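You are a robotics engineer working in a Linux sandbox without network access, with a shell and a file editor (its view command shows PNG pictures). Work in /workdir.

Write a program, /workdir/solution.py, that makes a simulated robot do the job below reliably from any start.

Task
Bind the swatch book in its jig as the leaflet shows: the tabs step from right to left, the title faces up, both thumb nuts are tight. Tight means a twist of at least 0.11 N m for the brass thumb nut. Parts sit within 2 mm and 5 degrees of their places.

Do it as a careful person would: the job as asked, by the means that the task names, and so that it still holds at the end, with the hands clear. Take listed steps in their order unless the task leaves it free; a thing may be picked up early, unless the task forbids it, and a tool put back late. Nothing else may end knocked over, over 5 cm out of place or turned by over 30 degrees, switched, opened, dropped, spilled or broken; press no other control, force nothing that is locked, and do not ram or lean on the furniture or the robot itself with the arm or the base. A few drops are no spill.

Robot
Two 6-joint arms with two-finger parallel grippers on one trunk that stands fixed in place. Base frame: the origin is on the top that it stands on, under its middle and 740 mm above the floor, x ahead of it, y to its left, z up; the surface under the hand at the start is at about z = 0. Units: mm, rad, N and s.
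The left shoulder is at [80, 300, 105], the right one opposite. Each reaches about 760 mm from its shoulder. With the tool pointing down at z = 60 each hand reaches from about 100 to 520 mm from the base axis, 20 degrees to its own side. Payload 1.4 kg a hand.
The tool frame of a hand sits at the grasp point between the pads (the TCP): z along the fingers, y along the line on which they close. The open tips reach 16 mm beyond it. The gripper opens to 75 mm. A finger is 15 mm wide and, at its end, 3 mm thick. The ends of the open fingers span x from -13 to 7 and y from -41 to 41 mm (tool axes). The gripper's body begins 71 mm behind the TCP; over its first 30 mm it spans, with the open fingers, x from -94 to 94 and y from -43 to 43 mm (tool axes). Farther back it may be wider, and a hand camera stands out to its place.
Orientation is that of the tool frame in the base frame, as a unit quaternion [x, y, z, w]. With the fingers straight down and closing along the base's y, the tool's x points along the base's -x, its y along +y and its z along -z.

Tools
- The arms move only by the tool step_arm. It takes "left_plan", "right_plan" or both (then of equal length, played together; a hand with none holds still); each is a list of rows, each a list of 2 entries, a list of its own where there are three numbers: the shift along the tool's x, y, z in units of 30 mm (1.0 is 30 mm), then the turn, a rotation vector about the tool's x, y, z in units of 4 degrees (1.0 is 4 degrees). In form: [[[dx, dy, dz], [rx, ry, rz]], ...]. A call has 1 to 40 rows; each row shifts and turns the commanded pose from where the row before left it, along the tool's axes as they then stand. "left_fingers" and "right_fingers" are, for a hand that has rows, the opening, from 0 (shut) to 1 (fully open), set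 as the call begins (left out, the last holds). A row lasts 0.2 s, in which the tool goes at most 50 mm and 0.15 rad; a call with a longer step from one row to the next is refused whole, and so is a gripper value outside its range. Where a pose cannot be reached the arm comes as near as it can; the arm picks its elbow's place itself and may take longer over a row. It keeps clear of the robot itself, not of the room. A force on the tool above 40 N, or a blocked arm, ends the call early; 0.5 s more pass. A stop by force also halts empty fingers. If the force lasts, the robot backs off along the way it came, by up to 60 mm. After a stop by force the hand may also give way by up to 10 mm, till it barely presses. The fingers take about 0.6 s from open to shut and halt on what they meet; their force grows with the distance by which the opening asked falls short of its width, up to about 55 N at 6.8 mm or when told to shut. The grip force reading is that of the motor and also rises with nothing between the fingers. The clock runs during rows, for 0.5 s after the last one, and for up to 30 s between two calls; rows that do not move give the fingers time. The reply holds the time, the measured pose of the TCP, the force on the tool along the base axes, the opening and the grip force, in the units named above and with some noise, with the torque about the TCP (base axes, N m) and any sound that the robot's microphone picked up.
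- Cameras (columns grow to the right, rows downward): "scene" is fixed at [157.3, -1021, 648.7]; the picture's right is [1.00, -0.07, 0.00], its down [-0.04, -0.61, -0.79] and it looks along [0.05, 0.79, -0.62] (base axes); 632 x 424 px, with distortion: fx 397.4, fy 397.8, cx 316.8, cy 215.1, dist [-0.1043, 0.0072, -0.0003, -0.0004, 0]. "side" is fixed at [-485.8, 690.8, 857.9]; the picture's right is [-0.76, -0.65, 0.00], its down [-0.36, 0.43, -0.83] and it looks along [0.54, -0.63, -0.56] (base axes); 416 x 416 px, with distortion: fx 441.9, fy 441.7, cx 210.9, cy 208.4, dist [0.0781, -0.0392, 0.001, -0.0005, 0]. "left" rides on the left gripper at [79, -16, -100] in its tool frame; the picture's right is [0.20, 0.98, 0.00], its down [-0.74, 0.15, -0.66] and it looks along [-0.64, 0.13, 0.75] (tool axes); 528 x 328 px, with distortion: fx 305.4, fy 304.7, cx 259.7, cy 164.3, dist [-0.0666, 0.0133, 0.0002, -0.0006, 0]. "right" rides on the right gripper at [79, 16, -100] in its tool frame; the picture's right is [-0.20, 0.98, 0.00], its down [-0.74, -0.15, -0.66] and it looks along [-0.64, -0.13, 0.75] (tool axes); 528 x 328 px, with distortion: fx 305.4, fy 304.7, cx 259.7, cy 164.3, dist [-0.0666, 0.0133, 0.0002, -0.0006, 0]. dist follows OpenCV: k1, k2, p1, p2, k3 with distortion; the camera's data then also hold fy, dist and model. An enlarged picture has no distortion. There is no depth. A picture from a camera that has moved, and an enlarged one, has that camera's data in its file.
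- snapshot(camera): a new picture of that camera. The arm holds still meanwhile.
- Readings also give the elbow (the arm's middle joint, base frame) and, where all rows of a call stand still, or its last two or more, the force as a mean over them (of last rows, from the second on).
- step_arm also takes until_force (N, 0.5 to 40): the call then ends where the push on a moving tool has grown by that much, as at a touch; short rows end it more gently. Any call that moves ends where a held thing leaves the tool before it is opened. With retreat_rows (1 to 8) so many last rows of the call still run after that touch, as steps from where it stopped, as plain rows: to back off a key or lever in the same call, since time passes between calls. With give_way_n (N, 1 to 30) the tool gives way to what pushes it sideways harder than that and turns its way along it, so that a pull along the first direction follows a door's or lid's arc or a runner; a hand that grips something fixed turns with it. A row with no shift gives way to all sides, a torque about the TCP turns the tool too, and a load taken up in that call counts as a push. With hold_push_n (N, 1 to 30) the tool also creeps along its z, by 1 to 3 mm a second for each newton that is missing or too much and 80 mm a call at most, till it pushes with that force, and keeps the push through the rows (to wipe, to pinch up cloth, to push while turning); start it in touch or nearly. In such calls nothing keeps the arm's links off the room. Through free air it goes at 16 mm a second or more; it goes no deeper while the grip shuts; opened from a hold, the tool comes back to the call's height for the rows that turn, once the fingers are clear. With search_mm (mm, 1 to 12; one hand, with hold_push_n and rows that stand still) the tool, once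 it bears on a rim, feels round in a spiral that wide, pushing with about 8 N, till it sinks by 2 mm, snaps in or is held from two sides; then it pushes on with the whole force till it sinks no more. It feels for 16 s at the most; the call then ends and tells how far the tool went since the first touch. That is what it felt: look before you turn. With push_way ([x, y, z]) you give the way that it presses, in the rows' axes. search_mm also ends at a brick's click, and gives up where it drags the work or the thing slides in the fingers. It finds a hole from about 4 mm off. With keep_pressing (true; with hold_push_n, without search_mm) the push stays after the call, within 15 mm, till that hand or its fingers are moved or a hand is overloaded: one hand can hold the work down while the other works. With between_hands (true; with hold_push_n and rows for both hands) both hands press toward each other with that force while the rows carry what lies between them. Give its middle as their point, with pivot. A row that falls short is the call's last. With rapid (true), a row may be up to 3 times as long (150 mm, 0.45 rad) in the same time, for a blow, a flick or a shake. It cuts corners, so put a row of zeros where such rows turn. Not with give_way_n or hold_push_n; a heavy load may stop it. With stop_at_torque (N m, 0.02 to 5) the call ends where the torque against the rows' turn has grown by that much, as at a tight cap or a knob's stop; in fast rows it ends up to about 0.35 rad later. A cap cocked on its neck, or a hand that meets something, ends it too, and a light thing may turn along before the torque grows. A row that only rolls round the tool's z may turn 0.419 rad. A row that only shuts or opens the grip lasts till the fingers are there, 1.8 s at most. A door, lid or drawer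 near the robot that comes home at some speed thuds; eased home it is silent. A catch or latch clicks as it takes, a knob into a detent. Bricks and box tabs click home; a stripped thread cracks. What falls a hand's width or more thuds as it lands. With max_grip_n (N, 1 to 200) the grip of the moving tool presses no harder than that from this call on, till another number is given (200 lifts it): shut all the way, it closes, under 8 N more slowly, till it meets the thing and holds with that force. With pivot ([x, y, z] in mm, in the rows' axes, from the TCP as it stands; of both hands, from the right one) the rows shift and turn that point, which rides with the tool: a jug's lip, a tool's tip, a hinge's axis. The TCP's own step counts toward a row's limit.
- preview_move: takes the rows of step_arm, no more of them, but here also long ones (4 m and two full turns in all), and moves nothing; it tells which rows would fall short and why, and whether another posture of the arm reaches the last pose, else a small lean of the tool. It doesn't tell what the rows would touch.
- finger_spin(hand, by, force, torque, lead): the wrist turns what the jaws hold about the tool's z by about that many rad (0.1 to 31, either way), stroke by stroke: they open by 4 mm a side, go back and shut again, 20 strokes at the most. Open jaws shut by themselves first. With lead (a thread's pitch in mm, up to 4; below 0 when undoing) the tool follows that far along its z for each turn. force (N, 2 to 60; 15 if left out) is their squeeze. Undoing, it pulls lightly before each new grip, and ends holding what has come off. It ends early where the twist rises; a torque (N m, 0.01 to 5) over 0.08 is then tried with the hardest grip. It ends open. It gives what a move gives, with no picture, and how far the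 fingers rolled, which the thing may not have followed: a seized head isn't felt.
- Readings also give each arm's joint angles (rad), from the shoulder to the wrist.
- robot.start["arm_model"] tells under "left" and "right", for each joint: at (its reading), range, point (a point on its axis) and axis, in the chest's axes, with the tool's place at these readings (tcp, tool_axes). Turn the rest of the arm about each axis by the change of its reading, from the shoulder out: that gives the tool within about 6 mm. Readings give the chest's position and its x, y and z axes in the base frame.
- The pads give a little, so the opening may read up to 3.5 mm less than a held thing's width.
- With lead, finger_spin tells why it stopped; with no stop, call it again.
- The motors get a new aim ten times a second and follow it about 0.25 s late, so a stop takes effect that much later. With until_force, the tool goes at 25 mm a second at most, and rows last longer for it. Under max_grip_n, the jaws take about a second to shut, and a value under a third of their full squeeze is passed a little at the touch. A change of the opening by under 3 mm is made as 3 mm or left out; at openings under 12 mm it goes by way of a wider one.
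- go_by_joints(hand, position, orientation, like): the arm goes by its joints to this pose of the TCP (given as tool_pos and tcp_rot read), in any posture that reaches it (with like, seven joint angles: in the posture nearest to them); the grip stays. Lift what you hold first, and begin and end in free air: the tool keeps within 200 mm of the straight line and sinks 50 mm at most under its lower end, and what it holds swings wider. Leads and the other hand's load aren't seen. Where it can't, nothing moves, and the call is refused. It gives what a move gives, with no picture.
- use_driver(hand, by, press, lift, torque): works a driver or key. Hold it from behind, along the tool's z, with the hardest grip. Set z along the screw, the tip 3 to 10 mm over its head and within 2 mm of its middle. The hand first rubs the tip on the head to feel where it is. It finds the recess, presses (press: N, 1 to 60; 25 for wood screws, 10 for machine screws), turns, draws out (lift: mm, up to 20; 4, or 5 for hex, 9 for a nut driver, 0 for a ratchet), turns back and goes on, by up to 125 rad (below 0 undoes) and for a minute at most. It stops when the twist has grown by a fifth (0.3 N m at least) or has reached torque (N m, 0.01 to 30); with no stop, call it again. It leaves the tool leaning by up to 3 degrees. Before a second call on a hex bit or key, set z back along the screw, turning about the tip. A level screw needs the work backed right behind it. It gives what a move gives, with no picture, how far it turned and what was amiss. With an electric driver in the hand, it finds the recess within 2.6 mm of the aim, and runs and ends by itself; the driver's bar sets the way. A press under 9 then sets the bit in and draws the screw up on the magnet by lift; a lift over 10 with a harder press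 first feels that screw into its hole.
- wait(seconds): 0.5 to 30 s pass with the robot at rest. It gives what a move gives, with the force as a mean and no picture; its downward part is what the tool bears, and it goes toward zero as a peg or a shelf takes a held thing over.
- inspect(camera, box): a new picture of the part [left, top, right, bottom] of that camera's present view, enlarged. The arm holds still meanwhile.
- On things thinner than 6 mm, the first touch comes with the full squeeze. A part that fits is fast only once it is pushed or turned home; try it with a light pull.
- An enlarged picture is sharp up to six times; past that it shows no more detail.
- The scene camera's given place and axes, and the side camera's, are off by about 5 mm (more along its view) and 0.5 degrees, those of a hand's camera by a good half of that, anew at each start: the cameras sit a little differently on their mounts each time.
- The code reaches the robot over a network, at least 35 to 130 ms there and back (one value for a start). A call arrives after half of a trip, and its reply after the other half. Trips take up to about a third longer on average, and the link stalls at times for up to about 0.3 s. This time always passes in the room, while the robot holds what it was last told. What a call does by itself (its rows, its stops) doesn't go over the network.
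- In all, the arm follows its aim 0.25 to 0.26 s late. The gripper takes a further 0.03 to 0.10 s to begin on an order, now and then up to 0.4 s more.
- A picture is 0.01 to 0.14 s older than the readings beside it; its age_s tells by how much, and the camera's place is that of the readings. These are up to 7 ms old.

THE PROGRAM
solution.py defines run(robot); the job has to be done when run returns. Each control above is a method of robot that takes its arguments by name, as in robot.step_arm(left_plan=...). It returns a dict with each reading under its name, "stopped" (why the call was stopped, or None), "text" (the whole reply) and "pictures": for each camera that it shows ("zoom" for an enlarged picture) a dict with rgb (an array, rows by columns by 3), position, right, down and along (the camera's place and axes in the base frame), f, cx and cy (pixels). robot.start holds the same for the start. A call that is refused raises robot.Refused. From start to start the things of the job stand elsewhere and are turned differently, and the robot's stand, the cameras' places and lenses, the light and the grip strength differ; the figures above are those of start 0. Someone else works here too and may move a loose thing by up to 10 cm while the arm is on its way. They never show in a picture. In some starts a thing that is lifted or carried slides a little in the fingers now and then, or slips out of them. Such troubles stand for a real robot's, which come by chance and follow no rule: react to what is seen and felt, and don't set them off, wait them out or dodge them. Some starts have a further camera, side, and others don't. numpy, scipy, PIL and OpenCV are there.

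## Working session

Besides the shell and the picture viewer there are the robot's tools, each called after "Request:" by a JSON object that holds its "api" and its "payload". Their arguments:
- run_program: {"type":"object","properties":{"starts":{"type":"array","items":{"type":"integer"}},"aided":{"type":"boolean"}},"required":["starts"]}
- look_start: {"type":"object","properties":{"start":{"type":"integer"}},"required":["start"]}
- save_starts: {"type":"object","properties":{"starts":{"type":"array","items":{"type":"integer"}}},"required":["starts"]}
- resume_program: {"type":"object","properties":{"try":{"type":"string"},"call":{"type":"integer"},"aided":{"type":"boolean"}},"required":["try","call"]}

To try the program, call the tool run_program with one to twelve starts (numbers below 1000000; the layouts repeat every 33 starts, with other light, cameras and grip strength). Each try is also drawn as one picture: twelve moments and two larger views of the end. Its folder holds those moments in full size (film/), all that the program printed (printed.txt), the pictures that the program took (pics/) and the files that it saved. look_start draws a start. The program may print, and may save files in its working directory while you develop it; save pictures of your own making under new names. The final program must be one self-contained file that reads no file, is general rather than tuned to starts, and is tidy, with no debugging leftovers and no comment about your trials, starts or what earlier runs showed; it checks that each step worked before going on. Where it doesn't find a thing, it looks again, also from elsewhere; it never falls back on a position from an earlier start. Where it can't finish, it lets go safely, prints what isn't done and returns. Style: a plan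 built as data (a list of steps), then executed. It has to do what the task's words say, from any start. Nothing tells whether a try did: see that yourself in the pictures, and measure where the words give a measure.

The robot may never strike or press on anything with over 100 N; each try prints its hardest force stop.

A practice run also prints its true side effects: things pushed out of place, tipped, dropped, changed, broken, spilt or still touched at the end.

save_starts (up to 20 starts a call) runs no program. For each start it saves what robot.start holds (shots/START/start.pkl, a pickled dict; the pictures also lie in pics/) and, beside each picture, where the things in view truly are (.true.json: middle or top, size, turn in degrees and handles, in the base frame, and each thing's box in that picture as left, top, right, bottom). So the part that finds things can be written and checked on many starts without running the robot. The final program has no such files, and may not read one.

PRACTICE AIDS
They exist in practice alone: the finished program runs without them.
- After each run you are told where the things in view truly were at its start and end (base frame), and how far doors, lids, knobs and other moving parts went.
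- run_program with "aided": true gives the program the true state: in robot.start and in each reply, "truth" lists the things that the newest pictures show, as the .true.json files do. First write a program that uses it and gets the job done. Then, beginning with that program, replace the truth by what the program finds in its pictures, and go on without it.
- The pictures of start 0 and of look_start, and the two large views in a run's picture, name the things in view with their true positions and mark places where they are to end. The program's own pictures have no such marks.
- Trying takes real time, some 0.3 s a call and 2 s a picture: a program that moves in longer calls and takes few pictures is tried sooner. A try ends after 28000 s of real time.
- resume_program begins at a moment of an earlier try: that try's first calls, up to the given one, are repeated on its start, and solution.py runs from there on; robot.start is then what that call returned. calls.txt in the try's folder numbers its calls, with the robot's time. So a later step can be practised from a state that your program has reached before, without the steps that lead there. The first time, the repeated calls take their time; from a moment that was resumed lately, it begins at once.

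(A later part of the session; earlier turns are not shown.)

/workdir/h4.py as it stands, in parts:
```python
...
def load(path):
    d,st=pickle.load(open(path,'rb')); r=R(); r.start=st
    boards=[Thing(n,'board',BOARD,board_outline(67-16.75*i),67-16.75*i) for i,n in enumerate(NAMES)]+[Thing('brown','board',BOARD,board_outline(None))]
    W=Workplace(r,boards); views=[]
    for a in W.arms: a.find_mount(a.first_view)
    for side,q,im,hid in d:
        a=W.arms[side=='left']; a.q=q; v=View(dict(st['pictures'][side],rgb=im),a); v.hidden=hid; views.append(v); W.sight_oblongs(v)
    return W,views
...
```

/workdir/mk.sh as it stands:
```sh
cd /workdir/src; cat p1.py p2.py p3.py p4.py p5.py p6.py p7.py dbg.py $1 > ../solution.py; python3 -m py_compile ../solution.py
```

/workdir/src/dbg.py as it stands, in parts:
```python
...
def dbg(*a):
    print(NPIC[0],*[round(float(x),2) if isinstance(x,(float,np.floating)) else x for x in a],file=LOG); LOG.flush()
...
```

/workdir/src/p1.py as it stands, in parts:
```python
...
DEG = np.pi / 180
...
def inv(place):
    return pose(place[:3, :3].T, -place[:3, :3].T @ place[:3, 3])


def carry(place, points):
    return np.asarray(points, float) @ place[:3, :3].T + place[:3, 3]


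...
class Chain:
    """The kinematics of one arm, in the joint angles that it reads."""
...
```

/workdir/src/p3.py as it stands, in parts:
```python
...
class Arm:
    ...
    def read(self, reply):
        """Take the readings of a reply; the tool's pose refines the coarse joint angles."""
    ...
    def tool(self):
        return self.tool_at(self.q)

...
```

View /workdir/m.png

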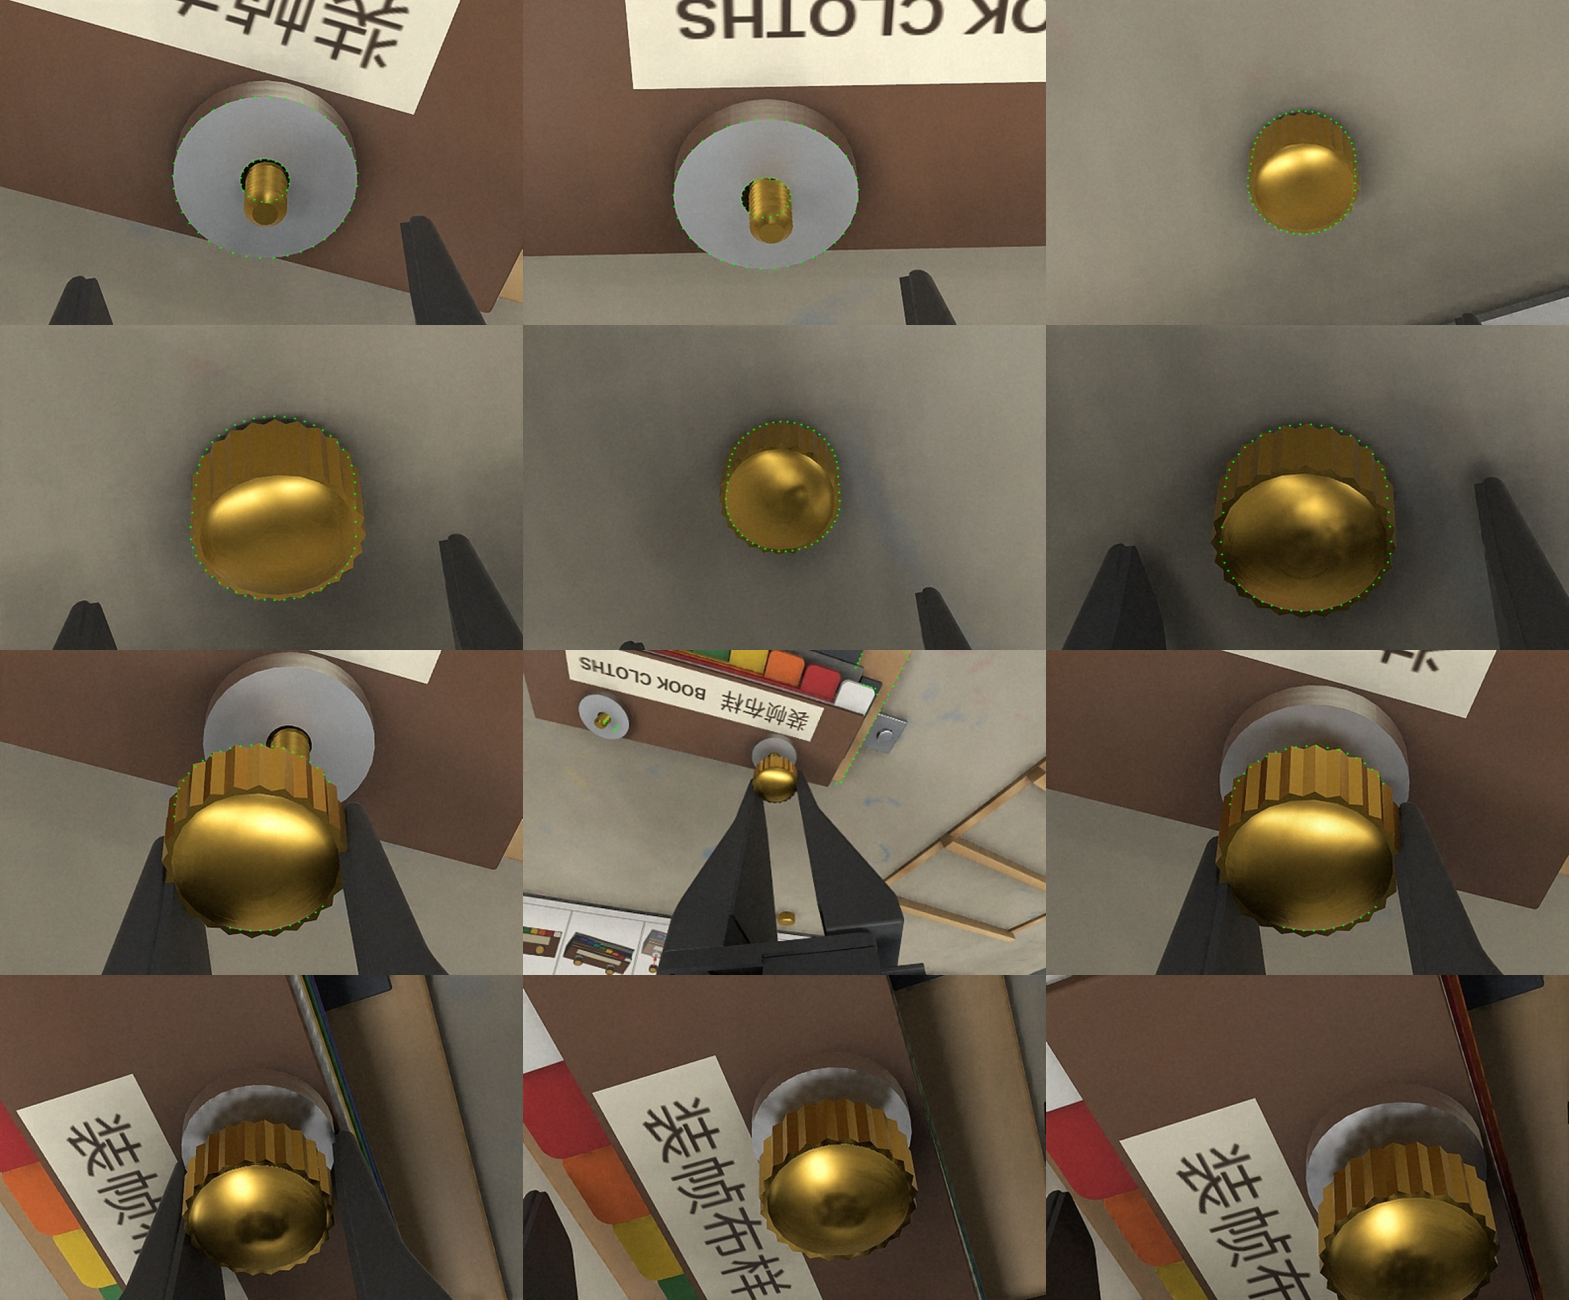

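View /workdir/runs/017_start0/film.png

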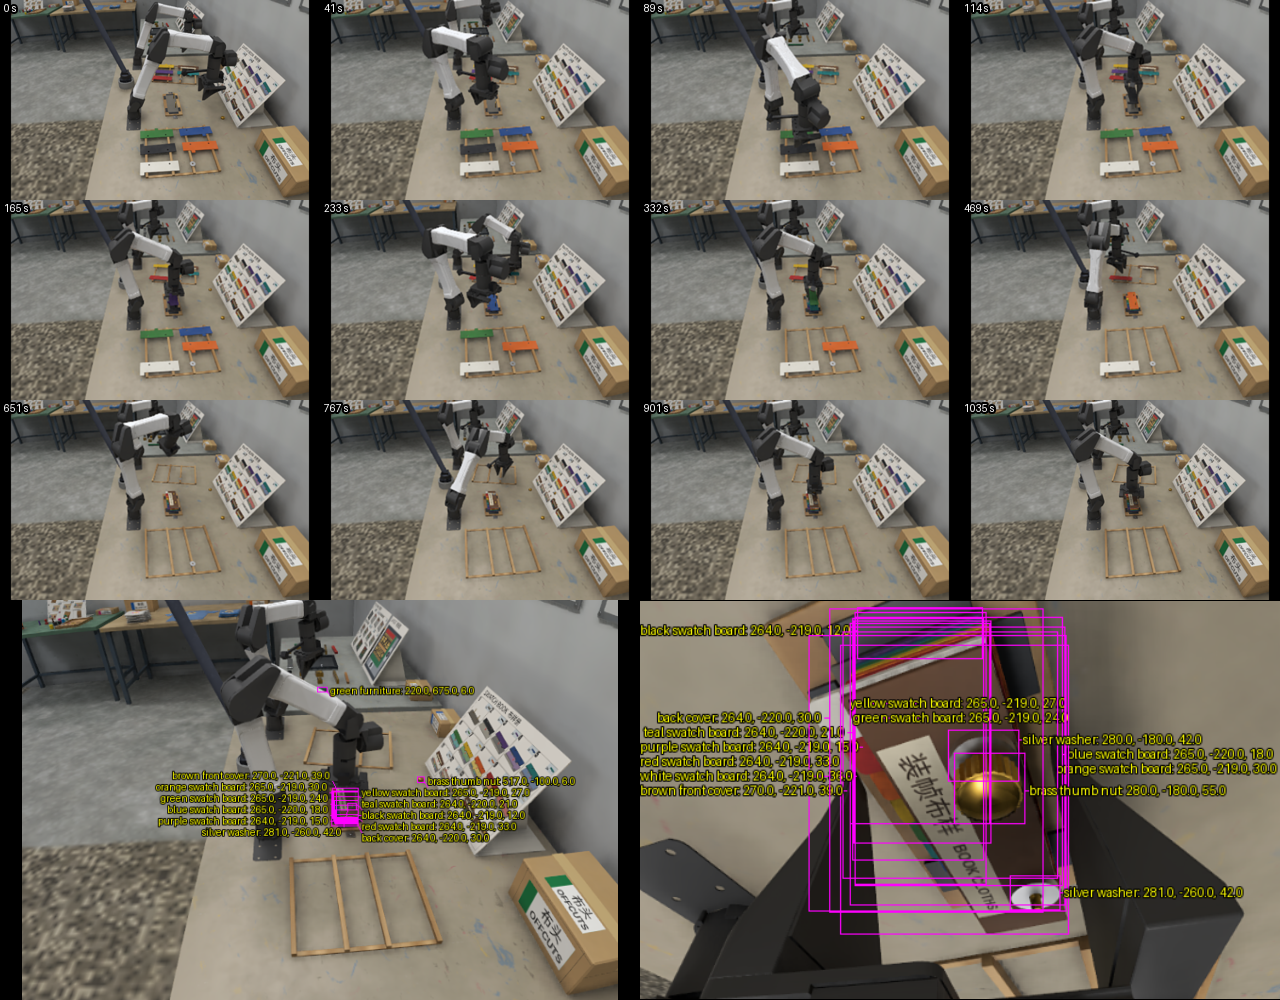

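```bash
cd /workdir; tail -14 runs/017_start0/calls.txt | cut -c1-200; head -3 runs/017_start0/calls.txt | cut -c1-200; grep -h -A12 -i '"brass' shots/0/*.true.json shots/0/pics/*.true.json 2>/dev/null | head -30; ls shots/0 shots/0/pics; ls runs/017_start0/pics | tail -12
```

```text
489 860.0 s step_arm
490 860.1 s inspect
491 860.2 s snapshot
492 861.3 s step_arm
493 862.1 s step_arm
494 862.9 s step_arm
495 863.7 s step_arm
496 863.8 s inspect
497 900.6 s finger_spin
498 900.7 s inspect
499 970.2 s finger_spin
500 970.3 s inspect
501 1035.2 s finger_spin
502 1035.3 s inspect
1 1.0 s go_by_joints
2 4.0 s step_arm
3 4.8 s go_by_joints
{"time_s": 0.0, "things": [{"name": "black swatch board", "centre": [169.0, -523.0, 14.0], "size": [150.0, 56.0, 3.0], "yaw": -177.0, "tilt": 0, "foot_top_z": [12.0, 15.0]}, {"name": "purple swatch board", "centre": [241.0, 141.0, 14.0], "size": [150.0, 56.0, 3.0], "yaw": 169.0, "tilt": 0, "foot_top_z": [12.0, 15.0]}, {"name": "blue swatch board", "centre": [349.0, -447.0, 14.0], "size": [150.0, 56.0, 3.0], "yaw": 2.0, "tilt": 0, "foot_top_z": [12.0, 15.0]}, {"name": "teal swatch board", "centre": [415.0, 94.0, 14.0], "size": [150.0, 56.0, 3.0], "yaw": -10.0, "tilt": 0, "foot_top_z": [12.0, 15.0], "box": [-16, -6, 27, 126]}, {"name": "green swatch board", "centre": [169.0, -437.0, 14.0], "size": [150.0, 56.0, 3.0], "yaw": -179.0, "tilt": 0, "foot_top_z": [12.0, 15.0]}, {"name": "yellow swatch board", "centre": [257.0, 226.0, 14.0], "size": [150.0, 56.0, 3.0], "yaw": 171.0, "tilt": 0, "foot_top_z": [12.0, 15.0]}, {"name": "orange swatch board", "centre": [350.0, -533.0, 14.0], "size": [150.0, 56.0, 3.0], "yaw": -1.0, "tilt": 0, "foot_top_z": [12.0, 15.0]}, {"name": "red swatch board", "centre": [221.0, 45.0, 14.0], "size": [150.0, 56.0, 3.0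], "yaw": -13.0, "tilt": 0, "foot_top_z": [12.0, 15.0]}, {"name": "white swatch board", "centre": [171.0, -621.0, 14.0], "size": [150.0, 56.0, 3.0], "yaw": 0.0, "tilt": 0, "foot_top_z": [12.0, 15.0]}, {"name": "brown front cover", "centre": [433.0, 184.0, 14.0], "size": [150.0, 44.0, 3.0], "yaw": -13.0, "tilt": 0, "foot_top_z": [12.0, 15.0], "box": [69, -10, 152, 155]}, {"name": "silver washer", "centre": [350.0, 25.0, 14.0], "size": [22.0, 21.0, 4.0], "yaw": -101.0, "tilt": 0, "foot_top_z": [12.0, 16.0]}, {"name": "silver washer", "centre": [301.0, -613.0, 14.0], "size": [22.0, 21.0, 4.0], "yaw": -89.0, "tilt": 0, "foot_top_z": [12.0, 16.0]}, {"name": "brass thumb nut", "centre": [517.0, -100.0, 6.0], "size": [20.0, 20.0, 12.0], "yaw": -174.0, "tilt": 0, "foot_top_z": [0.0, 12.0]}, {"name": "brass thumb nut", "centre": [510.0, -355.0, 6.0], "size": [20.0, 20.0, 12.0], "yaw": -109.0, "tilt": 0, "foot_top_z": [0.0, 12.0]}, {"name": "back cover", "centre": [264.0, -220.0, 30.0], "size": [150.0, 56.0, 43.0], "yaw": -90.0, "tilt": 0, "foot_top_z": [8.0, 51.0]}, {"name": "slatted rest", "centre": [328.0, 118.0, 6.0], "size": [250.0, 290.0, 12.0], "yaw": -101.0, "tilt": 0, "foot_top_z": [0.0, 12.0], "box": [-5, -11, 181, 142]}]}
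--
{"time_s": 0.0, "things": [{"name": "black swatch board", "centre": [169.0, -523.0, 14.0], "size": [150.0, 56.0, 3.0], "yaw": -177.0, "tilt": 0, "foot_top_z": [12.0, 15.0]}, {"name": "purple swatch board", "centre": [241.0, 141.0, 14.0], "size": [150.0, 56.0, 3.0], "yaw": 169.0, "tilt": 0, "foot_top_z": [12.0, 15.0]}, {"name": "blue swatch board", "centre": [349.0, -447.0, 14.0], "size": [150.0, 56.0, 3.0], "yaw": 2.0, "tilt": 0, "foot_top_z": [12.0, 15.0], "box": [-16, -9, 116, 123]}, {"name": "teal swatch board", "centre": [415.0, 94.0, 14.0], "size": [150.0, 56.0, 3.0], "yaw": -10.0, "tilt": 0, "foot_top_z": [12.0, 15.0]}, {"name": "green swatch board", "centre": [169.0, -437.0, 14.0], "size": [150.0, 56.0, 3.0], "yaw": -179.0, "tilt": 0, "foot_top_z": [12.0, 15.0]}, {"name": "yellow swatch board", "centre": [257.0, 226.0, 14.0], "size": [150.0, 56.0, 3.0], "yaw": 171.0, "tilt": 0, "foot_top_z": [12.0, 15.0]}, {"name": "orange swatch board", "centre": [350.0, -533.0, 14.0], "size": [150.0, 56.0, 3.0], "yaw": -1.0, "tilt": 0, "foot_top_z": [12.0, 15.0], "box": [-16, 84, 23, 138]}, {"name": "red swatch board", "centre": [221.0, 45.0, 14.0], "size": [150.0, 56.0, 3.0], "yaw": -13.0, "tilt": 0, "foot_top_z": [12.0, 15.0]}, {"name": "white swatch board", "centre": [171.0, -621.0, 14.0], "size": [150.0, 56.0, 3.0], "yaw": 0.0, "tilt": 0, "foot_top_z": [12.0, 15.0]}, {"name": "brown front cover", "centre": [433.0, 184.0, 14.0], "size": [150.0, 44.0, 3.0], "yaw": -13.0, "tilt": 0, "foot_top_z": [12.0, 15.0]}, {"name": "silver washer", "centre": [350.0, 25.0, 14.0], "size": [22.0, 21.0, 4.0], "yaw": -101.0, "tilt": 0, "foot_top_z": [12.0, 16.0]}, {"name": "silver washer", "centre": [301.0, -613.0, 14.0], "size": [22.0, 21.0, 4.0], "yaw": -89.0, "tilt": 0, "foot_top_z": [12.0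, 16.0]}, {"name": "brass thumb nut", "centre": [517.0, -100.0, 6.0], "size": [20.0, 20.0, 12.0], "yaw": -174.0, "tilt": 0, "foot_top_z": [0.0, 12.0], "box": [474, 126, 502, 149]}, {"name": "brass thumb nut", "centre": [510.0, -355.0, 6.0], "size": [20.0, 20.0, 12.0], "yaw": -109.0, "tilt": 0, "foot_top_z": [0.0, 12.0], "box": [206, 160, 228, 180]}, {"name": "back cover", "centre": [264.0, -220.0, 30.0], "size": [150.0, 56.0, 43.0], "yaw": -90.0, "tilt": 0, "foot_top_z": [8.0, 51.0]}, {"name": "slatted rest", "centre": [328.0, 118.0, 6.0], "size": [250.0, 290.0, 12.0], "yaw": -101.0, "tilt": 0, "foot_top_z": [0.0, 12.0]}]}
--
{"time_s": 0.0, "things": [{"name": "black swatch board", "centre": [169.0, -523.0, 14.0], "size": [150.0, 56.0, 3.0], "yaw": -177.0, "tilt": 0, "foot_top_z": [12.0, 15.0], "box": [274, 303, 351, 329]}, {"name": "purple swatch board", "centre": [241.0, 141.0, 14.0], "size": [150.0, 56.0, 3.0], "yaw": 169.0, "tilt": 0, "foot_top_z": [12.0, 15.0], "box": [306, 147, 344, 156]}, {"name": "blue swatch board", "centre": [349.0, -447.0, 14.0], "size": [150.0, 56.0, 3.0], "yaw": 2.0, "tilt": 0, "foot_top_z": [12.0, 15.0], "box": [356, 268, 428, 289]}, {"name": "teal swatch board", "centre": [415.0, 94.0, 14.0], "size": [150.0, 56.0, 3.0], "yaw": -10.0, "tilt": 0, "foot_top_z": [12.0, 15.0], "box": [352, 150, 399, 161]}, {"name": "green swatch board", "centre": [169.0, -437.0, 14.0], "size": [150.0, 56.0, 3.0], "yaw": -179.0, "tilt": 0, "foot_top_z": [12.0, 15.0], "box": [274, 272, 345, 294]}, {"name": "yellow swatch board", "centre": [257.0, 226.0, 14.0], "size": [150.0, 56.0, 3.0], "yaw": 171.0, "tilt": 0, "foot_top_z": [12.0, 15.0], "box": [312, 135, 346, 145]}, {"name": "orange swatch board", "centre": [350.0, -533.0, 14.0], "size": [150.0, 56.0, 3.0], "yaw":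 -1.0, "tilt": 0, "foot_top_z": [12.0, 15.0], "box": [362, 298, 440, 324]}, {"name": "red swatch board", "centre": [221.0, 45.0, 14.0], "size": [150.0, 56.0, 3.0], "yaw": -13.0, "tilt": 0, "foot_top_z": [12.0, 15.0], "box": [298, 160, 342, 171]}, {"name": "white swatch board", "centre": [171.0, -621.0, 14.0], "size": [150.0, 56.0, 3.0], "yaw": 0.0, "tilt": 0, "foot_top_z": [12.0, 15.0], "box": [273, 340, 358, 373]}, {"name": "brown front cover", "centre": [433.0, 184.0, 14.0], "size": [150.0, 44.0, 3.0], "yaw": -13.0, "tilt": 0, "foot_top_z": [12.0, 15.0], "box": [353, 138, 398, 148]}, {"name": "silver washer", "centre": [350.0, 25.0, 14.0], "size": [22.0, 21.0, 4.0], "yaw": -101.0, "tilt": 0, "foot_top_z": [12.0, 16.0], "box": [355, 165, 363, 170]}, {"name": "silver washer", "centre": [301.0, -613.0, 14.0], "size": [22.0, 21.0, 4.0], "yaw": -89.0, "tilt": 0, "foot_top_z": [12.0, 16.0], "box": [379, 342, 392, 354]}, {"name": "brass thumb nut", "centre": [517.0, -100.0, 6.0], "size": [20.0, 20.0, 12.0], "yaw": -174.0, "tilt": 0, "foot_top_z": [0.0, 12.0]}, {"name": "brass thumb nut", "centre": [510.0, -355.0, 6.0], "size": [20.0, 20.0, 12.0], "yaw": -109.0, "tilt": 0, "foot_top_z": [0.0, 12.0], "box": [445, 246, 454, 254]}, {"name": "back cover", "centre": [264.0, -220.0, 30.0], "size": [150.0, 56.0, 43.0], "yaw": -90.0, "tilt": 0, "foot_top_z": [8.0, 51.0], "box": [328, 197, 355, 239]}, {"name": "slatted rest", "centre": [328.0, 118.0, 6.0], "size": [250.0, 290.0, 12.0], "yaw": -101.0, "tilt": 0, "foot_top_z": [0.0, 12.0], "box": [298, 136, 394, 180]}]}
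--
{"time_s": 0.0, "things": [{"name": "black swatch board", "centre": [169.0, -523.0, 14.0], "size": [150.0, 56.0, 3.0], "yaw": -177.0, "tilt": 0, "foot_top_z": [12.0, 15.0], "box": [290, 188, 311, 202]}, {"name": "purple swatch board", "centre": [241.0, 141.0, 14.0], "size": [150.0, 56.0, 3.0], "yaw": 169.0, "tilt": 0, "foot_top_z": [12.0, 15.0], "box": [121, 262, 160, 300]}, {"name": "blue swatch board", "centre": [349.0, -447.0, 14.0], "size": [150.0, 56.0, 3.0], "yaw": 2.0, "tilt": 0, "foot_top_z": [12.0, 15.0], "box": [216, 175, 256, 193]}, {"name": "teal swatch board", "centre": [415.0, 94.0, 14.0], "size": [150.0, 56.0, 3.0], "yaw": -10.0, "tilt": 0, "foot_top_z": [12.0, 15.0], "box": [112, 239, 127, 261]}, {"name": "green swatch board", "centre": [169.0, -437.0, 14.0], "size": [150.0, 56.0, 3.0], "yaw": -179.0, "tilt": 0, "foot_top_z": [12.0, 15.0], "box": [256, 192, 299, 210]}, {"name": "yellow swatch board", "centre": [257.0, 226.0, 14.0], "size": [150.0, 56.0, 3.0], "yaw": 171.0, "tilt": 0, "foot_top_z": [12.0, 15.0], "box": [89, 280, 101, 299]}, {"name": "orange swatch board", "centre": [350.0, -533.0, 14.0], "size": [150.0, 56.0, 3.0], "yaw": -1.0, "tilt": 0, "foot_top_z": [12.0, 15.0], "box": [230, 167, 261, 184]}, {"name": "red swatch board", "centre": [221.0, 45.0, 14.0], "size": [150.0, 56.0, 3.0], "yaw": -13.0, "tilt": 0, "foot_top_z": [12.0, 15.0], "box": [145, 250, 186, 286]}, {"name": "white swatch board", "centre": [171.0, -621.0, 14.0], "size": [150.0, 56.0, 3.0], "yaw": 0.0, "tilt": 0, "foot_top_z": [12.0, 15.0], "box": [296, 176, 324, 191]}, {"name": "brown front cover", "centre": [433.0, 184.0, 14.0], "size": [150.0, 44.0, 3.0], "yaw": -13.0, "tilt": 0, "foot_top_z": [12.0, 15.0], "box": [63, 244, 92, 277]}, {"name": "silver washer", "centre":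 [350.0, 25.0, 14.0], "size": [22.0, 21.0, 4.0], "yaw": -101.0, "tilt": 0, "foot_top_z": [12.0, 16.0], "box": [138, 241, 145, 247]}, {"name": "silver washer", "centre": [301.0, -613.0, 14.0], "size": [22.0, 21.0, 4.0], "yaw": -89.0, "tilt": 0, "foot_top_z": [12.0, 16.0]}, {"name": "brass thumb nut", "centre": [517.0, -100.0, 6.0], "size": [20.0, 20.0, 12.0], "yaw": -174.0, "tilt": 0, "foot_top_z": [0.0, 12.0], "box": [132, 206, 139, 212]}, {"name": "brass thumb nut", "centre": [510.0, -355.0, 6.0], "size": [20.0, 20.0, 12.0], "yaw": -109.0, "tilt": 0, "foot_top_z": [0.0, 12.0], "box": [185, 178, 190, 183]}, {"name": "back cover", "centre": [264.0, -220.0, 30.0], "size": [150.0, 56.0, 43.0], "yaw": -90.0, "tilt": 0, "foot_top_z": [8.0, 51.0], "box": [194, 202, 236, 234]}, {"name": "slatted rest", "centre": [328.0, 118.0, 6.0], "size": [250.0, 290.0, 12.0], "yaw": -101.0, "tilt": 0, "foot_top_z": [0.0, 12.0], "box": [59, 224, 188, 314]}]}
shots/0:
pics
start.pkl

shots/0/pics:
000_left.json
000_left.png
000_left.true.json
000_right.json
000_right.png
000_right.true.json
000_scene.json
000_scene.png
000_scene.true.json
000_side.json
000_side.png
000_side.true.json
542_zoom.json
542_zoom.png
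543_right.json
543_right.png
548_zoom.json
548_zoom.png
551_zoom.json
551_zoom.png
554_zoom.json
554_zoom.png
557_zoom.json
557_zoom.png
```

```bash
cd /workdir; cat > src/e12.py <<'E'
def run(robot):
    st=pickle.load(open('/workdir/shots/0/start.pkl','rb'))
    def rep(tag,r):
        dbg(tag,r['time_s'],np.array(r['right_tool_pos']),'q6 %.3f'%r['right_joint angles'][6],'F',r['right_ft_force'],'T',r['right_wrist_torque'],'gap',r['right_finger_gap'],r['right_grasp_force'],r['stopped'],[l for l in r['text'].split('\n') if not l.startswith(('time_s', 'left_', 'right_', 'chest', 'right joints allow', 'left joints allow'))])
        return r
    def roll(a,dz=0,rate=0.4,**k):
        n=int(abs(a)/rate)+1
        return robot.step_arm(right_plan=[[[0,0,dz/30/n],[0,0,a/n/(4*DEG)]]]*n,**k)
    def fing(g,n=3,**k): return robot.step_arm(right_plan=[[[0,0,0],[0,0,0]]]*n,right_fingers=g/75,**k)
    def zoom(tag):
        p=robot.inspect(camera='right',box=[200,60,376,170])['pictures']['zoom']; cv2.imwrite('z_%s.png'%tag,p['rgb'][...,::-1])
    r=rep('start',fing(0,1)); zoom('start')
    r=rep('back',roll(-1.9-r['right_joint angles'][6])); zoom('back')
    for k in range(14):
        r=rep('fwd%d'%k,roll(1.85-r['right_joint angles'][6],0.45,rate=0.2,stop_at_torque=0.15))
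        if r['stopped']: break
        rep('  open',fing(28)); 
        r=rep('  ret',roll(-1.85-r['right_joint angles'][6]))
        if k%3==0: zoom('s%d'%k)
        r=rep('  shut',fing(0))
    zoom('end')
    for k in range(6):
        rep('more',roll(0.02))
    rep('  open',fing(28)); 
    r=rep('up',robot.step_arm(right_plan=[[[0,0,-0.5],[0,0,0]]]))
    for k in range(5):
        p=robot.inspect(camera='right',box=[200,40,376,150]); 
        r=rep('  ret',roll(-1.8+0.9*k-r['right_joint angles'][6]))
    robot.inspect(camera='right',box=[200,40,376,150])
E
sh mk.sh e12.py
```

```text
(no output)
```

Request:
{"api": "resume_program", "payload": {"try": "017_start0", "call": 496}}

```text
start 0: the program ran to its end; ended at 1026 s after 85 calls; force stops 0; side effects: swatch nut1 is still touched; picture: runs/018_start0/film.png
truly, at the start (base frame, mm): black swatch board middle [169.0, -523.0, 14.0], turned -177.0 degrees; purple swatch board middle [241.0, 141.0, 14.0], turned 169.0 degrees; blue swatch board middle [349.0, -447.0, 14.0], turned 2.0 degrees; teal swatch board middle [415.0, 94.0, 14.0], turned -10.0 degrees; green swatch board middle [169.0, -437.0, 14.0], turned -179.0 degrees; yellow swatch board middle [257.0, 226.0, 14.0], turned 171.0 degrees; orange swatch board middle [350.0, -533.0, 14.0], turned -1.0 degrees; red swatch board middle [221.0, 45.0, 14.0], turned -13.0 degrees; white swatch board middle [171.0, -621.0, 14.0], turned 0.0 degrees; brown front cover middle [433.0, 184.0, 14.0], turned -13.0 degrees; silver washer middle [350.0, 25.0, 14.0], turned -101.0 degrees; silver washer middle [301.0, -613.0, 14.0], turned -89.0 degrees; brass thumb nut middle [517.0, -100.0, 6.0], turned -174.0 degrees; brass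 thumb nut middle [510.0, -355.0, 6.0], turned -109.0 degrees; back cover middle [264.0, -220.0, 30.0], turned -90.0 degrees; slatted rest middle [328.0, 118.0, 6.0], turned -101.0 degrees
truly, at the end (base frame, mm): black swatch board middle [264.0, -206.0, 15.0], turned -84.0 degrees; purple swatch board middle [264.0, -206.0, 18.0], turned -84.0 degrees; blue swatch board middle [264.0, -206.0, 21.0], turned -84.0 degrees; teal swatch board middle [263.0, -206.0, 24.0], turned -84.0 degrees; green swatch board middle [264.0, -206.0, 27.0], turned -84.0 degrees; yellow swatch board middle [264.0, -206.0, 30.0], turned -84.0 degrees; orange swatch board middle [264.0, -206.0, 33.0], turned -84.0 degrees; red swatch board middle [264.0, -206.0, 36.0], turned -84.0 degrees; white swatch board middle [264.0, -206.0, 39.0], turned -84.0 degrees; brown front cover middle [270.0, -205.0, 42.0], turned -84.0 degrees; silver washer middle [284.0, -243.0, 45.0], turned -127.0 degrees; silver washer middle [275.0, -164.0, 45.0], turned -66.0 degrees; brass thumb nut middle [517.0, -100.0, 6.0], turned -174.0 degrees; brass thumb nut middle [275.0, -163.0, 58.0], turned -9.0 degrees; back cover middle [264.0, -205.0, 32.0], turned -84.0 degrees; slatted rest middle [328.0, 118.0, 6.0], turned -101.0 degrees
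```

```bash
cd /workdir; cat runs/018_start0/log.txt | cut -c1-330; ls runs/018_start0 runs/018_start0/pics | tail -50
```

```text
0 start 864.5 [ 283.7 -178.2   65.2] q6 0.021 F [2.7, -0.4, 8.6] T [0.22, 0.33, 0.09] gap 18.0 54.5 None []
0 back 866.7 [ 284.9 -169.1   56.2] q6 -1.213 F [-0.6, -0.4, -0.1] T [0.02, 0.02, 0.09] gap 0.0 39.7 stopped in row 4 (right hand): the held thing left the tool; the commanded pose is now the measured one ['stopped in row 4 (right hand): the held thing left the tool; the commanded pose is now the measured one']
0 fwd0 870.6 [ 290.5 -168.3   56.6] q6 1.470 F [3.9, 2.1, 1.5] T [0.0, -0.13, 0.06] gap 0.0 40.0 None []
0   open 872.0 [ 302.5 -162.8   59. ] q6 1.517 F [6.0, 3.0, 1.1] T [-0.01, -0.04, 0.06] gap 28.0 0.1 None []
0   ret 874.4 [ 286.2 -163.6   55.8] q6 -1.354 F [2.8, 3.9, 3.1] T [0.0, -0.1, -0.1] gap 28.0 0.8 None []
0   shut 875.9 [ 287.3 -164.6   55.6] q6 -1.435 F [4.0, 2.2, 0.5] T [0.07, 0.04, -0.09] gap 0.0 41.5 None []
0 fwd1 881.3 [ 289.7 -166.8   56.7] q6 1.468 F [3.9, 0.9, 2.4] T [0.0, -0.1, 0.11] gap 0.0 41.1 None []
0   open 882.9 [ 302.  -161.1   58.5] q6 1.489 F [3.6, 2.1, 0.6] T [0.0, 0.0, 0.09] gap 28.0 0.0 None []
0   ret 885.3 [ 285.6 -163.1   55.6] q6 -1.384 F [1.5, 4.8, 2.5] T [0.03, -0.1, -0.16] gap 28.0 0.4 None []
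0   shut 887.1 [ 286.2 -165.    55.9] q6 -1.466 F [3.3, 2.1, 0.8] T [0.02, 0.05, -0.05] gap 0.0 41.5 None []
0 fwd2 892.0 [ 289.4 -166.8   57.2] q6 1.438 F [4.2, 3.1, 0.3] T [-0.01, -0.01, 0.04] gap 0.0 41.7 None []
0   open 893.4 [ 301.6 -161.3   58.9] q6 1.489 F [4.5, 2.4, 0.0] T [0.02, -0.05, 0.06] gap 28.0 0.0 None []
0   ret 895.8 [ 286.3 -162.8   55.8] q6 -1.354 F [1.9, 4.2, 2.6] T [0.09, -0.07, -0.08] gap 28.0 0.0 None []
0   shut 897.3 [ 287.  -164.1   55.9] q6 -1.433 F [2.3, 3.0, 0.7] T [0.1, -0.01, -0.07] gap 0.0 41.5 None []
0 fwd3 902.1 [ 289.3 -167.    56.7] q6 1.428 F [4.2, 2.3, 1.4] T [0.02, -0.04, 0.06] gap 0.0 41.5 None []
0   open 903.5 [ 301.4 -161.4   58.8] q6 1.478 F [3.9, 1.4, 0.0] T [0.05, -0.06, 0.13] gap 28.0 0.1 None []
0   ret 905.9 [ 285.9 -162.9   55.7] q6 -1.351 F [2.9, 3.7, 2.0] T [0.02, -0.06, -0.07] gap 28.0 0.6 None []
0   shut 907.4 [ 285.6 -165.9   55. ] q6 -1.435 F [2.1, 2.8, 1.0] T [0.05, 0.05, -0.05] gap 0.0 41.2 None []
0 fwd4 912.2 [ 290.2 -167.8   57. ] q6 1.440 F [5.7, 2.3, 1.1] T [-0.03, 0.06, 0.08] gap 0.0 41.8 None []
0   open 913.6 [ 302.4 -162.    58.5] q6 1.489 F [4.7, 2.3, 0.1] T [0.0, -0.02, 0.07] gap 28.0 0.0 None []
0   ret 916.0 [ 286.2 -161.8   56.2] q6 -1.358 F [3.8, 2.4, 0.4] T [0.07, -0.09, -0.05] gap 28.0 0.1 None []
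0   shut 917.4 [ 288.6 -162.7   56.3] q6 -1.431 F [1.5, 1.9, 0.7] T [0.14, -0.05, -0.11] gap 0.0 42.0 None []
0 fwd5 922.6 [ 289.5 -167.2   56.6] q6 1.433 F [4.3, 1.3, 1.6] T [0.01, -0.02, 0.05] gap 0.0 41.6 None []
0   open 924.0 [ 301.4 -161.3   58.8] q6 1.480 F [6.1, 2.3, 0.6] T [0.0, -0.06, 0.1] gap 28.0 0.1 None []
0   ret 926.4 [ 285.8 -162.8   55.6] q6 -1.361 F [2.5, 4.3, 1.6] T [-0.02, -0.07, -0.07] gap 28.0 0.3 None []
0   shut 927.8 [ 287.4 -164.    55.2] q6 -1.440 F [3.8, 3.8, 1.0] T [0.07, 0.02, -0.07] gap 0.0 41.4 None []
0 fwd6 932.6 [ 289.4 -166.7   56.6] q6 1.440 F [3.6, 1.4, 1.5] T [0.05, -0.05, 0.05] gap 0.0 41.5 None []
0   open 934.0 [ 301.5 -161.1   59. ] q6 1.489 F [4.5, 3.4, 0.0] T [-0.09, -0.03, 0.08] gap 28.0 0.1 None []
0   ret 936.5 [ 287.3 -161.5   55.5] q6 -1.389 F [2.4, 4.7, 2.1] T [0.0, -0.1, -0.12] gap 28.0 0.7 None []
0   shut 938.1 [ 286.4 -164.8   54.6] q6 -1.435 F [4.1, 3.0, 0.6] T [0.07, 0.01, -0.07] gap 0.0 41.9 None []
0 fwd7 943.8 [ 290.2 -166.5   56.5] q6 1.457 F [4.0, 2.0, 0.8] T [0.05, -0.07, 0.07] gap 0.0 41.5 None []
0   open 945.2 [ 301.3 -160.8   59. ] q6 1.484 F [6.0, 4.0, 0.8] T [-0.02, -0.06, 0.07] gap 28.0 0.1 None []
0   ret 947.6 [ 285.6 -163.6   55.9] q6 -1.377 F [2.0, 4.0, 2.9] T [0.03, -0.12, -0.13] gap 28.0 0.6 None []
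0   shut 949.0 [ 286.6 -164.4   56.1] q6 -1.457 F [3.6, 2.7, 0.9] T [0.08, 0.01, -0.07] gap 0.0 41.2 None []
0 fwd8 954.2 [ 289.8 -167.5   56.7] q6 1.438 F [4.0, 2.1, 1.5] T [0.01, -0.05, 0.06] gap 0.0 41.0 None []
0   open 955.6 [ 301.9 -161.7   58.8] q6 1.485 F [4.1, 2.3, 0.3] T [0.04, -0.05, 0.12] gap 28.0 0.1 None []
0   ret 958.1 [ 285.5 -162.7   55.9] q6 -1.391 F [2.5, 4.4, 1.7] T [-0.01, -0.09, -0.09] gap 28.0 0.0 None []
0   shut 959.5 [ 287.3 -164.2   55.6] q6 -1.440 F [4.1, 2.9, 0.3] T [0.12, 0.0, -0.09] gap 0.0 41.6 None []
0 fwd9 964.8 [ 290.  -167.6   56.6] q6 1.452 F [3.7, 1.4, 1.2] T [-0.02, -0.1, 0.09] gap 0.0 41.6 None []
0   open 966.2 [ 302.  -162.2   59. ] q6 1.489 F [6.3, 3.1, 0.0] T [-0.01, -0.06, 0.05] gap 28.0 0.1 None []
0   ret 968.6 [ 286.1 -163.4   55.8] q6 -1.370 F [2.2, 4.7, 1.9] T [0.02, -0.12, -0.09] gap 28.0 0.1 None []
0   shut 970.1 [ 287.1 -164.8   56.2] q6 -1.450 F [3.6, 2.6, 1.2] T [0.03, 0.04, -0.06] gap 0.0 41.5 None []
0 fwd10 975.3 [ 289.2 -167.    56.4] q6 1.436 F [3.5, 1.7, 2.6] T [0.02, -0.03, 0.12] gap 0.0 41.7 None []
0   open 976.7 [ 302.  -161.4   58.3] q6 1.482 F [4.9, 3.5, 1.9] T [0.02, 0.0, 0.07] gap 28.0 0.0 None []
0   ret 979.2 [ 287.1 -162.4   56.3] q6 -1.391 F [3.0, 3.2, 0.8] T [0.0, -0.09, -0.09] gap 28.0 0.2 None []
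0   shut 980.6 [ 287.8 -163.5   55.9] q6 -1.435 F [3.1, 4.0, 0.5] T [0.1, 0.03, -0.07] gap 0.0 41.7 None []
0 fwd11 986.4 [ 290.3 -167.9   56.7] q6 1.447 F [4.6, 1.0, 1.0] T [-0.01, -0.09, 0.08] gap 0.0 42.0 None []
0   open 987.8 [ 302.1 -162.3   59. ] q6 1.487 F [4.8, 2.8, -0.3] T [-0.02, -0.03, 0.06] gap 28.0 0.1 None []
0   ret 990.2 [ 286.1 -162.6   55.8] q6 -1.370 F [1.8, 4.5, 3.4] T [-0.01, -0.07, -0.12] gap 28.0 0.2 None []
0   shut 991.6 [ 285.  -165.4   54.3] q6 -1.449 F [4.7, 2.9, 0.4] T [0.04, 0.03, -0.07] gap 0.0 41.9 None []
0 fwd12 996.8 [ 289.8 -167.3   56.8] q6 1.463 F [5.9, 1.7, 1.0] T [0.0, 0.12, 0.07] gap 0.0 41.8 None []
0   open 998.2 [ 301.7 -161.7   58.8] q6 1.489 F [4.9, 3.0, -0.2] T [-0.07, -0.02, 0.08] gap 28.0 0.2 None []
0   ret 1000.6 [ 286.1 -162.7   55.6] q6 -1.382 F [1.6, 3.8, 2.4] T [0.04, -0.08, -0.08] gap 28.0 1.1 None []
0   shut 1002.1 [ 287.8 -163.5   55.8] q6 -1.459 F [4.0, 2.9, 1.3] T [0.02, -0.01, -0.12] gap 0.0 41.1 None []
0 fwd13 1007.0 [ 289.7 -167.4   56.8] q6 1.449 F [3.5, 1.4, 0.3] T [0.1, -0.08, 0.07] gap 0.0 41.5 None []
0   open 1008.4 [ 301.8 -161.8   58.5] q6 1.480 F [5.0, 3.3, 0.6] T [-0.05, -0.02, 0.07] gap 28.0 0.0 None []
0   ret 1010.8 [ 286.1 -162.8   55.5] q6 -1.372 F [2.7, 4.5, 2.5] T [-0.01, -0.09, -0.11] gap 28.0 0.4 None []
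0   shut 1012.2 [ 287.4 -163.9   55.1] q6 -1.457 F [3.8, 3.5, 0.9] T [0.04, 0.0, -0.08] gap 0.0 41.2 None []
0 more 1013.1 [ 287.4 -164.    55.3] q6 -1.456 F [3.1, 2.1, 0.1] T [0.05, -0.01, 0.05] gap 0.0 41.5 None []
0 more 1013.9 [ 287.8 -164.7   55.4] q6 -1.447 F [2.7, 2.1, 0.4] T [0.06, 0.01, 0.06] gap 0.0 41.6 None []
0 more 1014.7 [ 286.9 -165.2   55.5] q6 -1.431 F [1.4, 1.9, 0.9] T [0.06, -0.02, 0.08] gap 0.0 41.6 None []
0 more 1015.5 [ 286.5 -165.7   55.5] q6 -1.417 F [1.0, 0.5, 0.2] T [0.04, -0.05, 0.06] gap 0.0 41.7 None []
0 more 1016.3 [ 286.  -166.3   55.2] q6 -1.395 F [1.0, 0.8, 0.4] T [0.09, -0.02, 0.05] gap 0.0 41.4 None []
0 more 1017.1 [ 285.3 -166.7   55.2] q6 -1.374 F [-0.1, -0.2, -0.9] T [0.07, -0.02, 0.09] gap 0.0 41.6 None []
0   open 1018.5 [ 290.8 -161.7   56.3] q6 -1.368 F [0.6, 0.6, 0.5] T [-0.02, 0.06, 0.04] gap 28.0 0.0 None []
0 up 1019.3 [ 289.1 -163.2   61.8] q6 -1.367 F [-0.5, 0.6, -4.3] T [0.08, -0.12, 0.04] gap 28.0 0.1 None []
0   ret 1020.5 [ 289.9 -161.3   70.7] q6 -1.723 F [3.9, 3.2, 0.8] T [0.13, -0.05, -0.1] gap 28.0 0.0 None []
0   ret 1021.7 [ 284.5 -165.8   68.9] q6 -1.052 F [-4.1, -2.5, -2.3] T [0.09, -0.07, 0.07] gap 28.0 0.0 None []
0   ret 1023.1 [ 283.6 -169.6   70.3] q6 -0.115 F [-4.8, -3.3, -2.0] T [0.01, -0.05, 0.06] gap 28.0 0.3 None []
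0   ret 1024.5 [ 297.3 -172.8   70. ] q6 0.726 F [6.2, 1.1, 2.1] T [0.02, 0.02, 0.11] gap 28.0 0.2 None []
0   ret 1025.8 [ 302.7 -175.1   73.5] q6 1.754 F [5.0, -0.2, 1.7] T [-0.03, -0.11, 0.06] gap 28.0 0.0 None []
runs/018_start0:
calls.txt
film
film.png
log.txt
pics
printed.txt
solution.py
z_back.png
z_end.png
z_s0.png
z_s12.png
z_s3.png
z_s6.png
z_s9.png
z_start.png

runs/018_start0/pics:
549_zoom.json
549_zoom.png
551_zoom.json
551_zoom.png
553_zoom.json
553_zoom.png
557_zoom.json
557_zoom.png
571_zoom.json
571_zoom.png
584_zoom.json
584_zoom.png
598_zoom.json
598_zoom.png
611_zoom.json
611_zoom.png
618_zoom.json
618_zoom.png
627_zoom.json
627_zoom.png
629_zoom.json
629_zoom.png
631_zoom.json
631_zoom.png
633_zoom.json
633_zoom.png
635_zoom.json
635_zoom.png
637_zoom.json
637_zoom.png
```

```bash
cd /workdir; ls runs/017_start0/pics | grep zoom.png | tr '\n' ' '; cat > h6.py <<'E'
import cv2,numpy as np,sys
fs=sys.argv[1:]
out=[]
for f in fs:
    im=cv2.imread(f).astype(np.float32)
    s=np.log(im[...,2]+25)-np.log(im[...,0]+25)
    h=np.clip(40+130*s,0,255)
    out.append(np.vstack([im,np.repeat(h[...,None],3,2)]))
print(out[0].shape)
m=np.hstack([cv2.resize(o,(400,500)) for o in out])
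cv2.imwrite('m.png',m)
E
cat runs/017_start0/pics/542_zoom.json; python3 - <<'E'
import sys; sys.path.insert(0,'/workdir')
exec(open('/workdir/src/p1.py').read())
import pickle
st=pickle.load(open('/workdir/shots/0/start.pkl','rb'))
c=Chain(st,'right'); print(carry(inv(c.tool),c.points), c.axes@c.tool[:3,:3])
E
```

```text
427_zoom.png 429_zoom.png 431_zoom.png 433_zoom.png 435_zoom.png 437_zoom.png 440_zoom.png 442_zoom.png 448_zoom.png 456_zoom.png 461_zoom.png 466_zoom.png 468_zoom.png 471_zoom.png 473_zoom.png 480_zoom.png 484_zoom.png 490_zoom.png 493_zoom.png 498_zoom.png 502_zoom.png 505_zoom.png 507_zoom.png 514_zoom.png 523_zoom.png 525_zoom.png 527_zoom.png 534_zoom.png 539_zoom.png 542_zoom.png 548_zoom.png 551_zoom.png 554_zoom.png 557_zoom.png {"position": [205.4, -201.9, 174.5], "right": [-0.2676, 0.9634, 0.0139], "down": [0.7247, 0.1917, 0.662], "along": [0.6351, 0.1872, -0.7494], "f": 1224.3, "cx": 284.9, "cy": 329.3, "age_s": 0.045}[[ 3.39331319e+02 -1.14243604e+01  5.93519138e+01]
 [ 3.19529990e+02 -1.03876188e+01  1.83679837e+01]
 [ 2.07388631e+02 -4.34188561e+00 -2.20605539e+02]
 [-4.39799711e+01  1.18335418e+00 -2.40323494e+02]
 [-8.35291113e+01  7.26651960e-01 -1.66309800e+02]
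 [-4.39972744e+01 -1.88207610e-02 -1.31027820e+02]] [[ 4.77840329e-03  1.55264929e-02 -9.99868039e-01]
 [ 2.05132933e-02  9.99667533e-01  1.56214130e-02]
 [ 2.05132933e-02  9.99667533e-01  1.56214130e-02]
 [ 2.05132933e-02  9.99667533e-01  1.56214130e-02]
 [ 9.99789508e-01 -2.05167135e-02  5.86977692e-05]
 [-2.19891861e-05  2.59839711e-05  9.99999999e-01]]
```

```bash
cd /workdir; P=runs/017_start0/pics; python3 h6.py $P/502_zoom.png $P/507_zoom.png $P/527_zoom.png $P/539_zoom.png
```

```text
(656, 528, 3)[ WARN:0@0.052] global loadsave.cpp:1063 imwrite_ Unsupported depth image for selected encoder is fallbacked to CV_8U.
```

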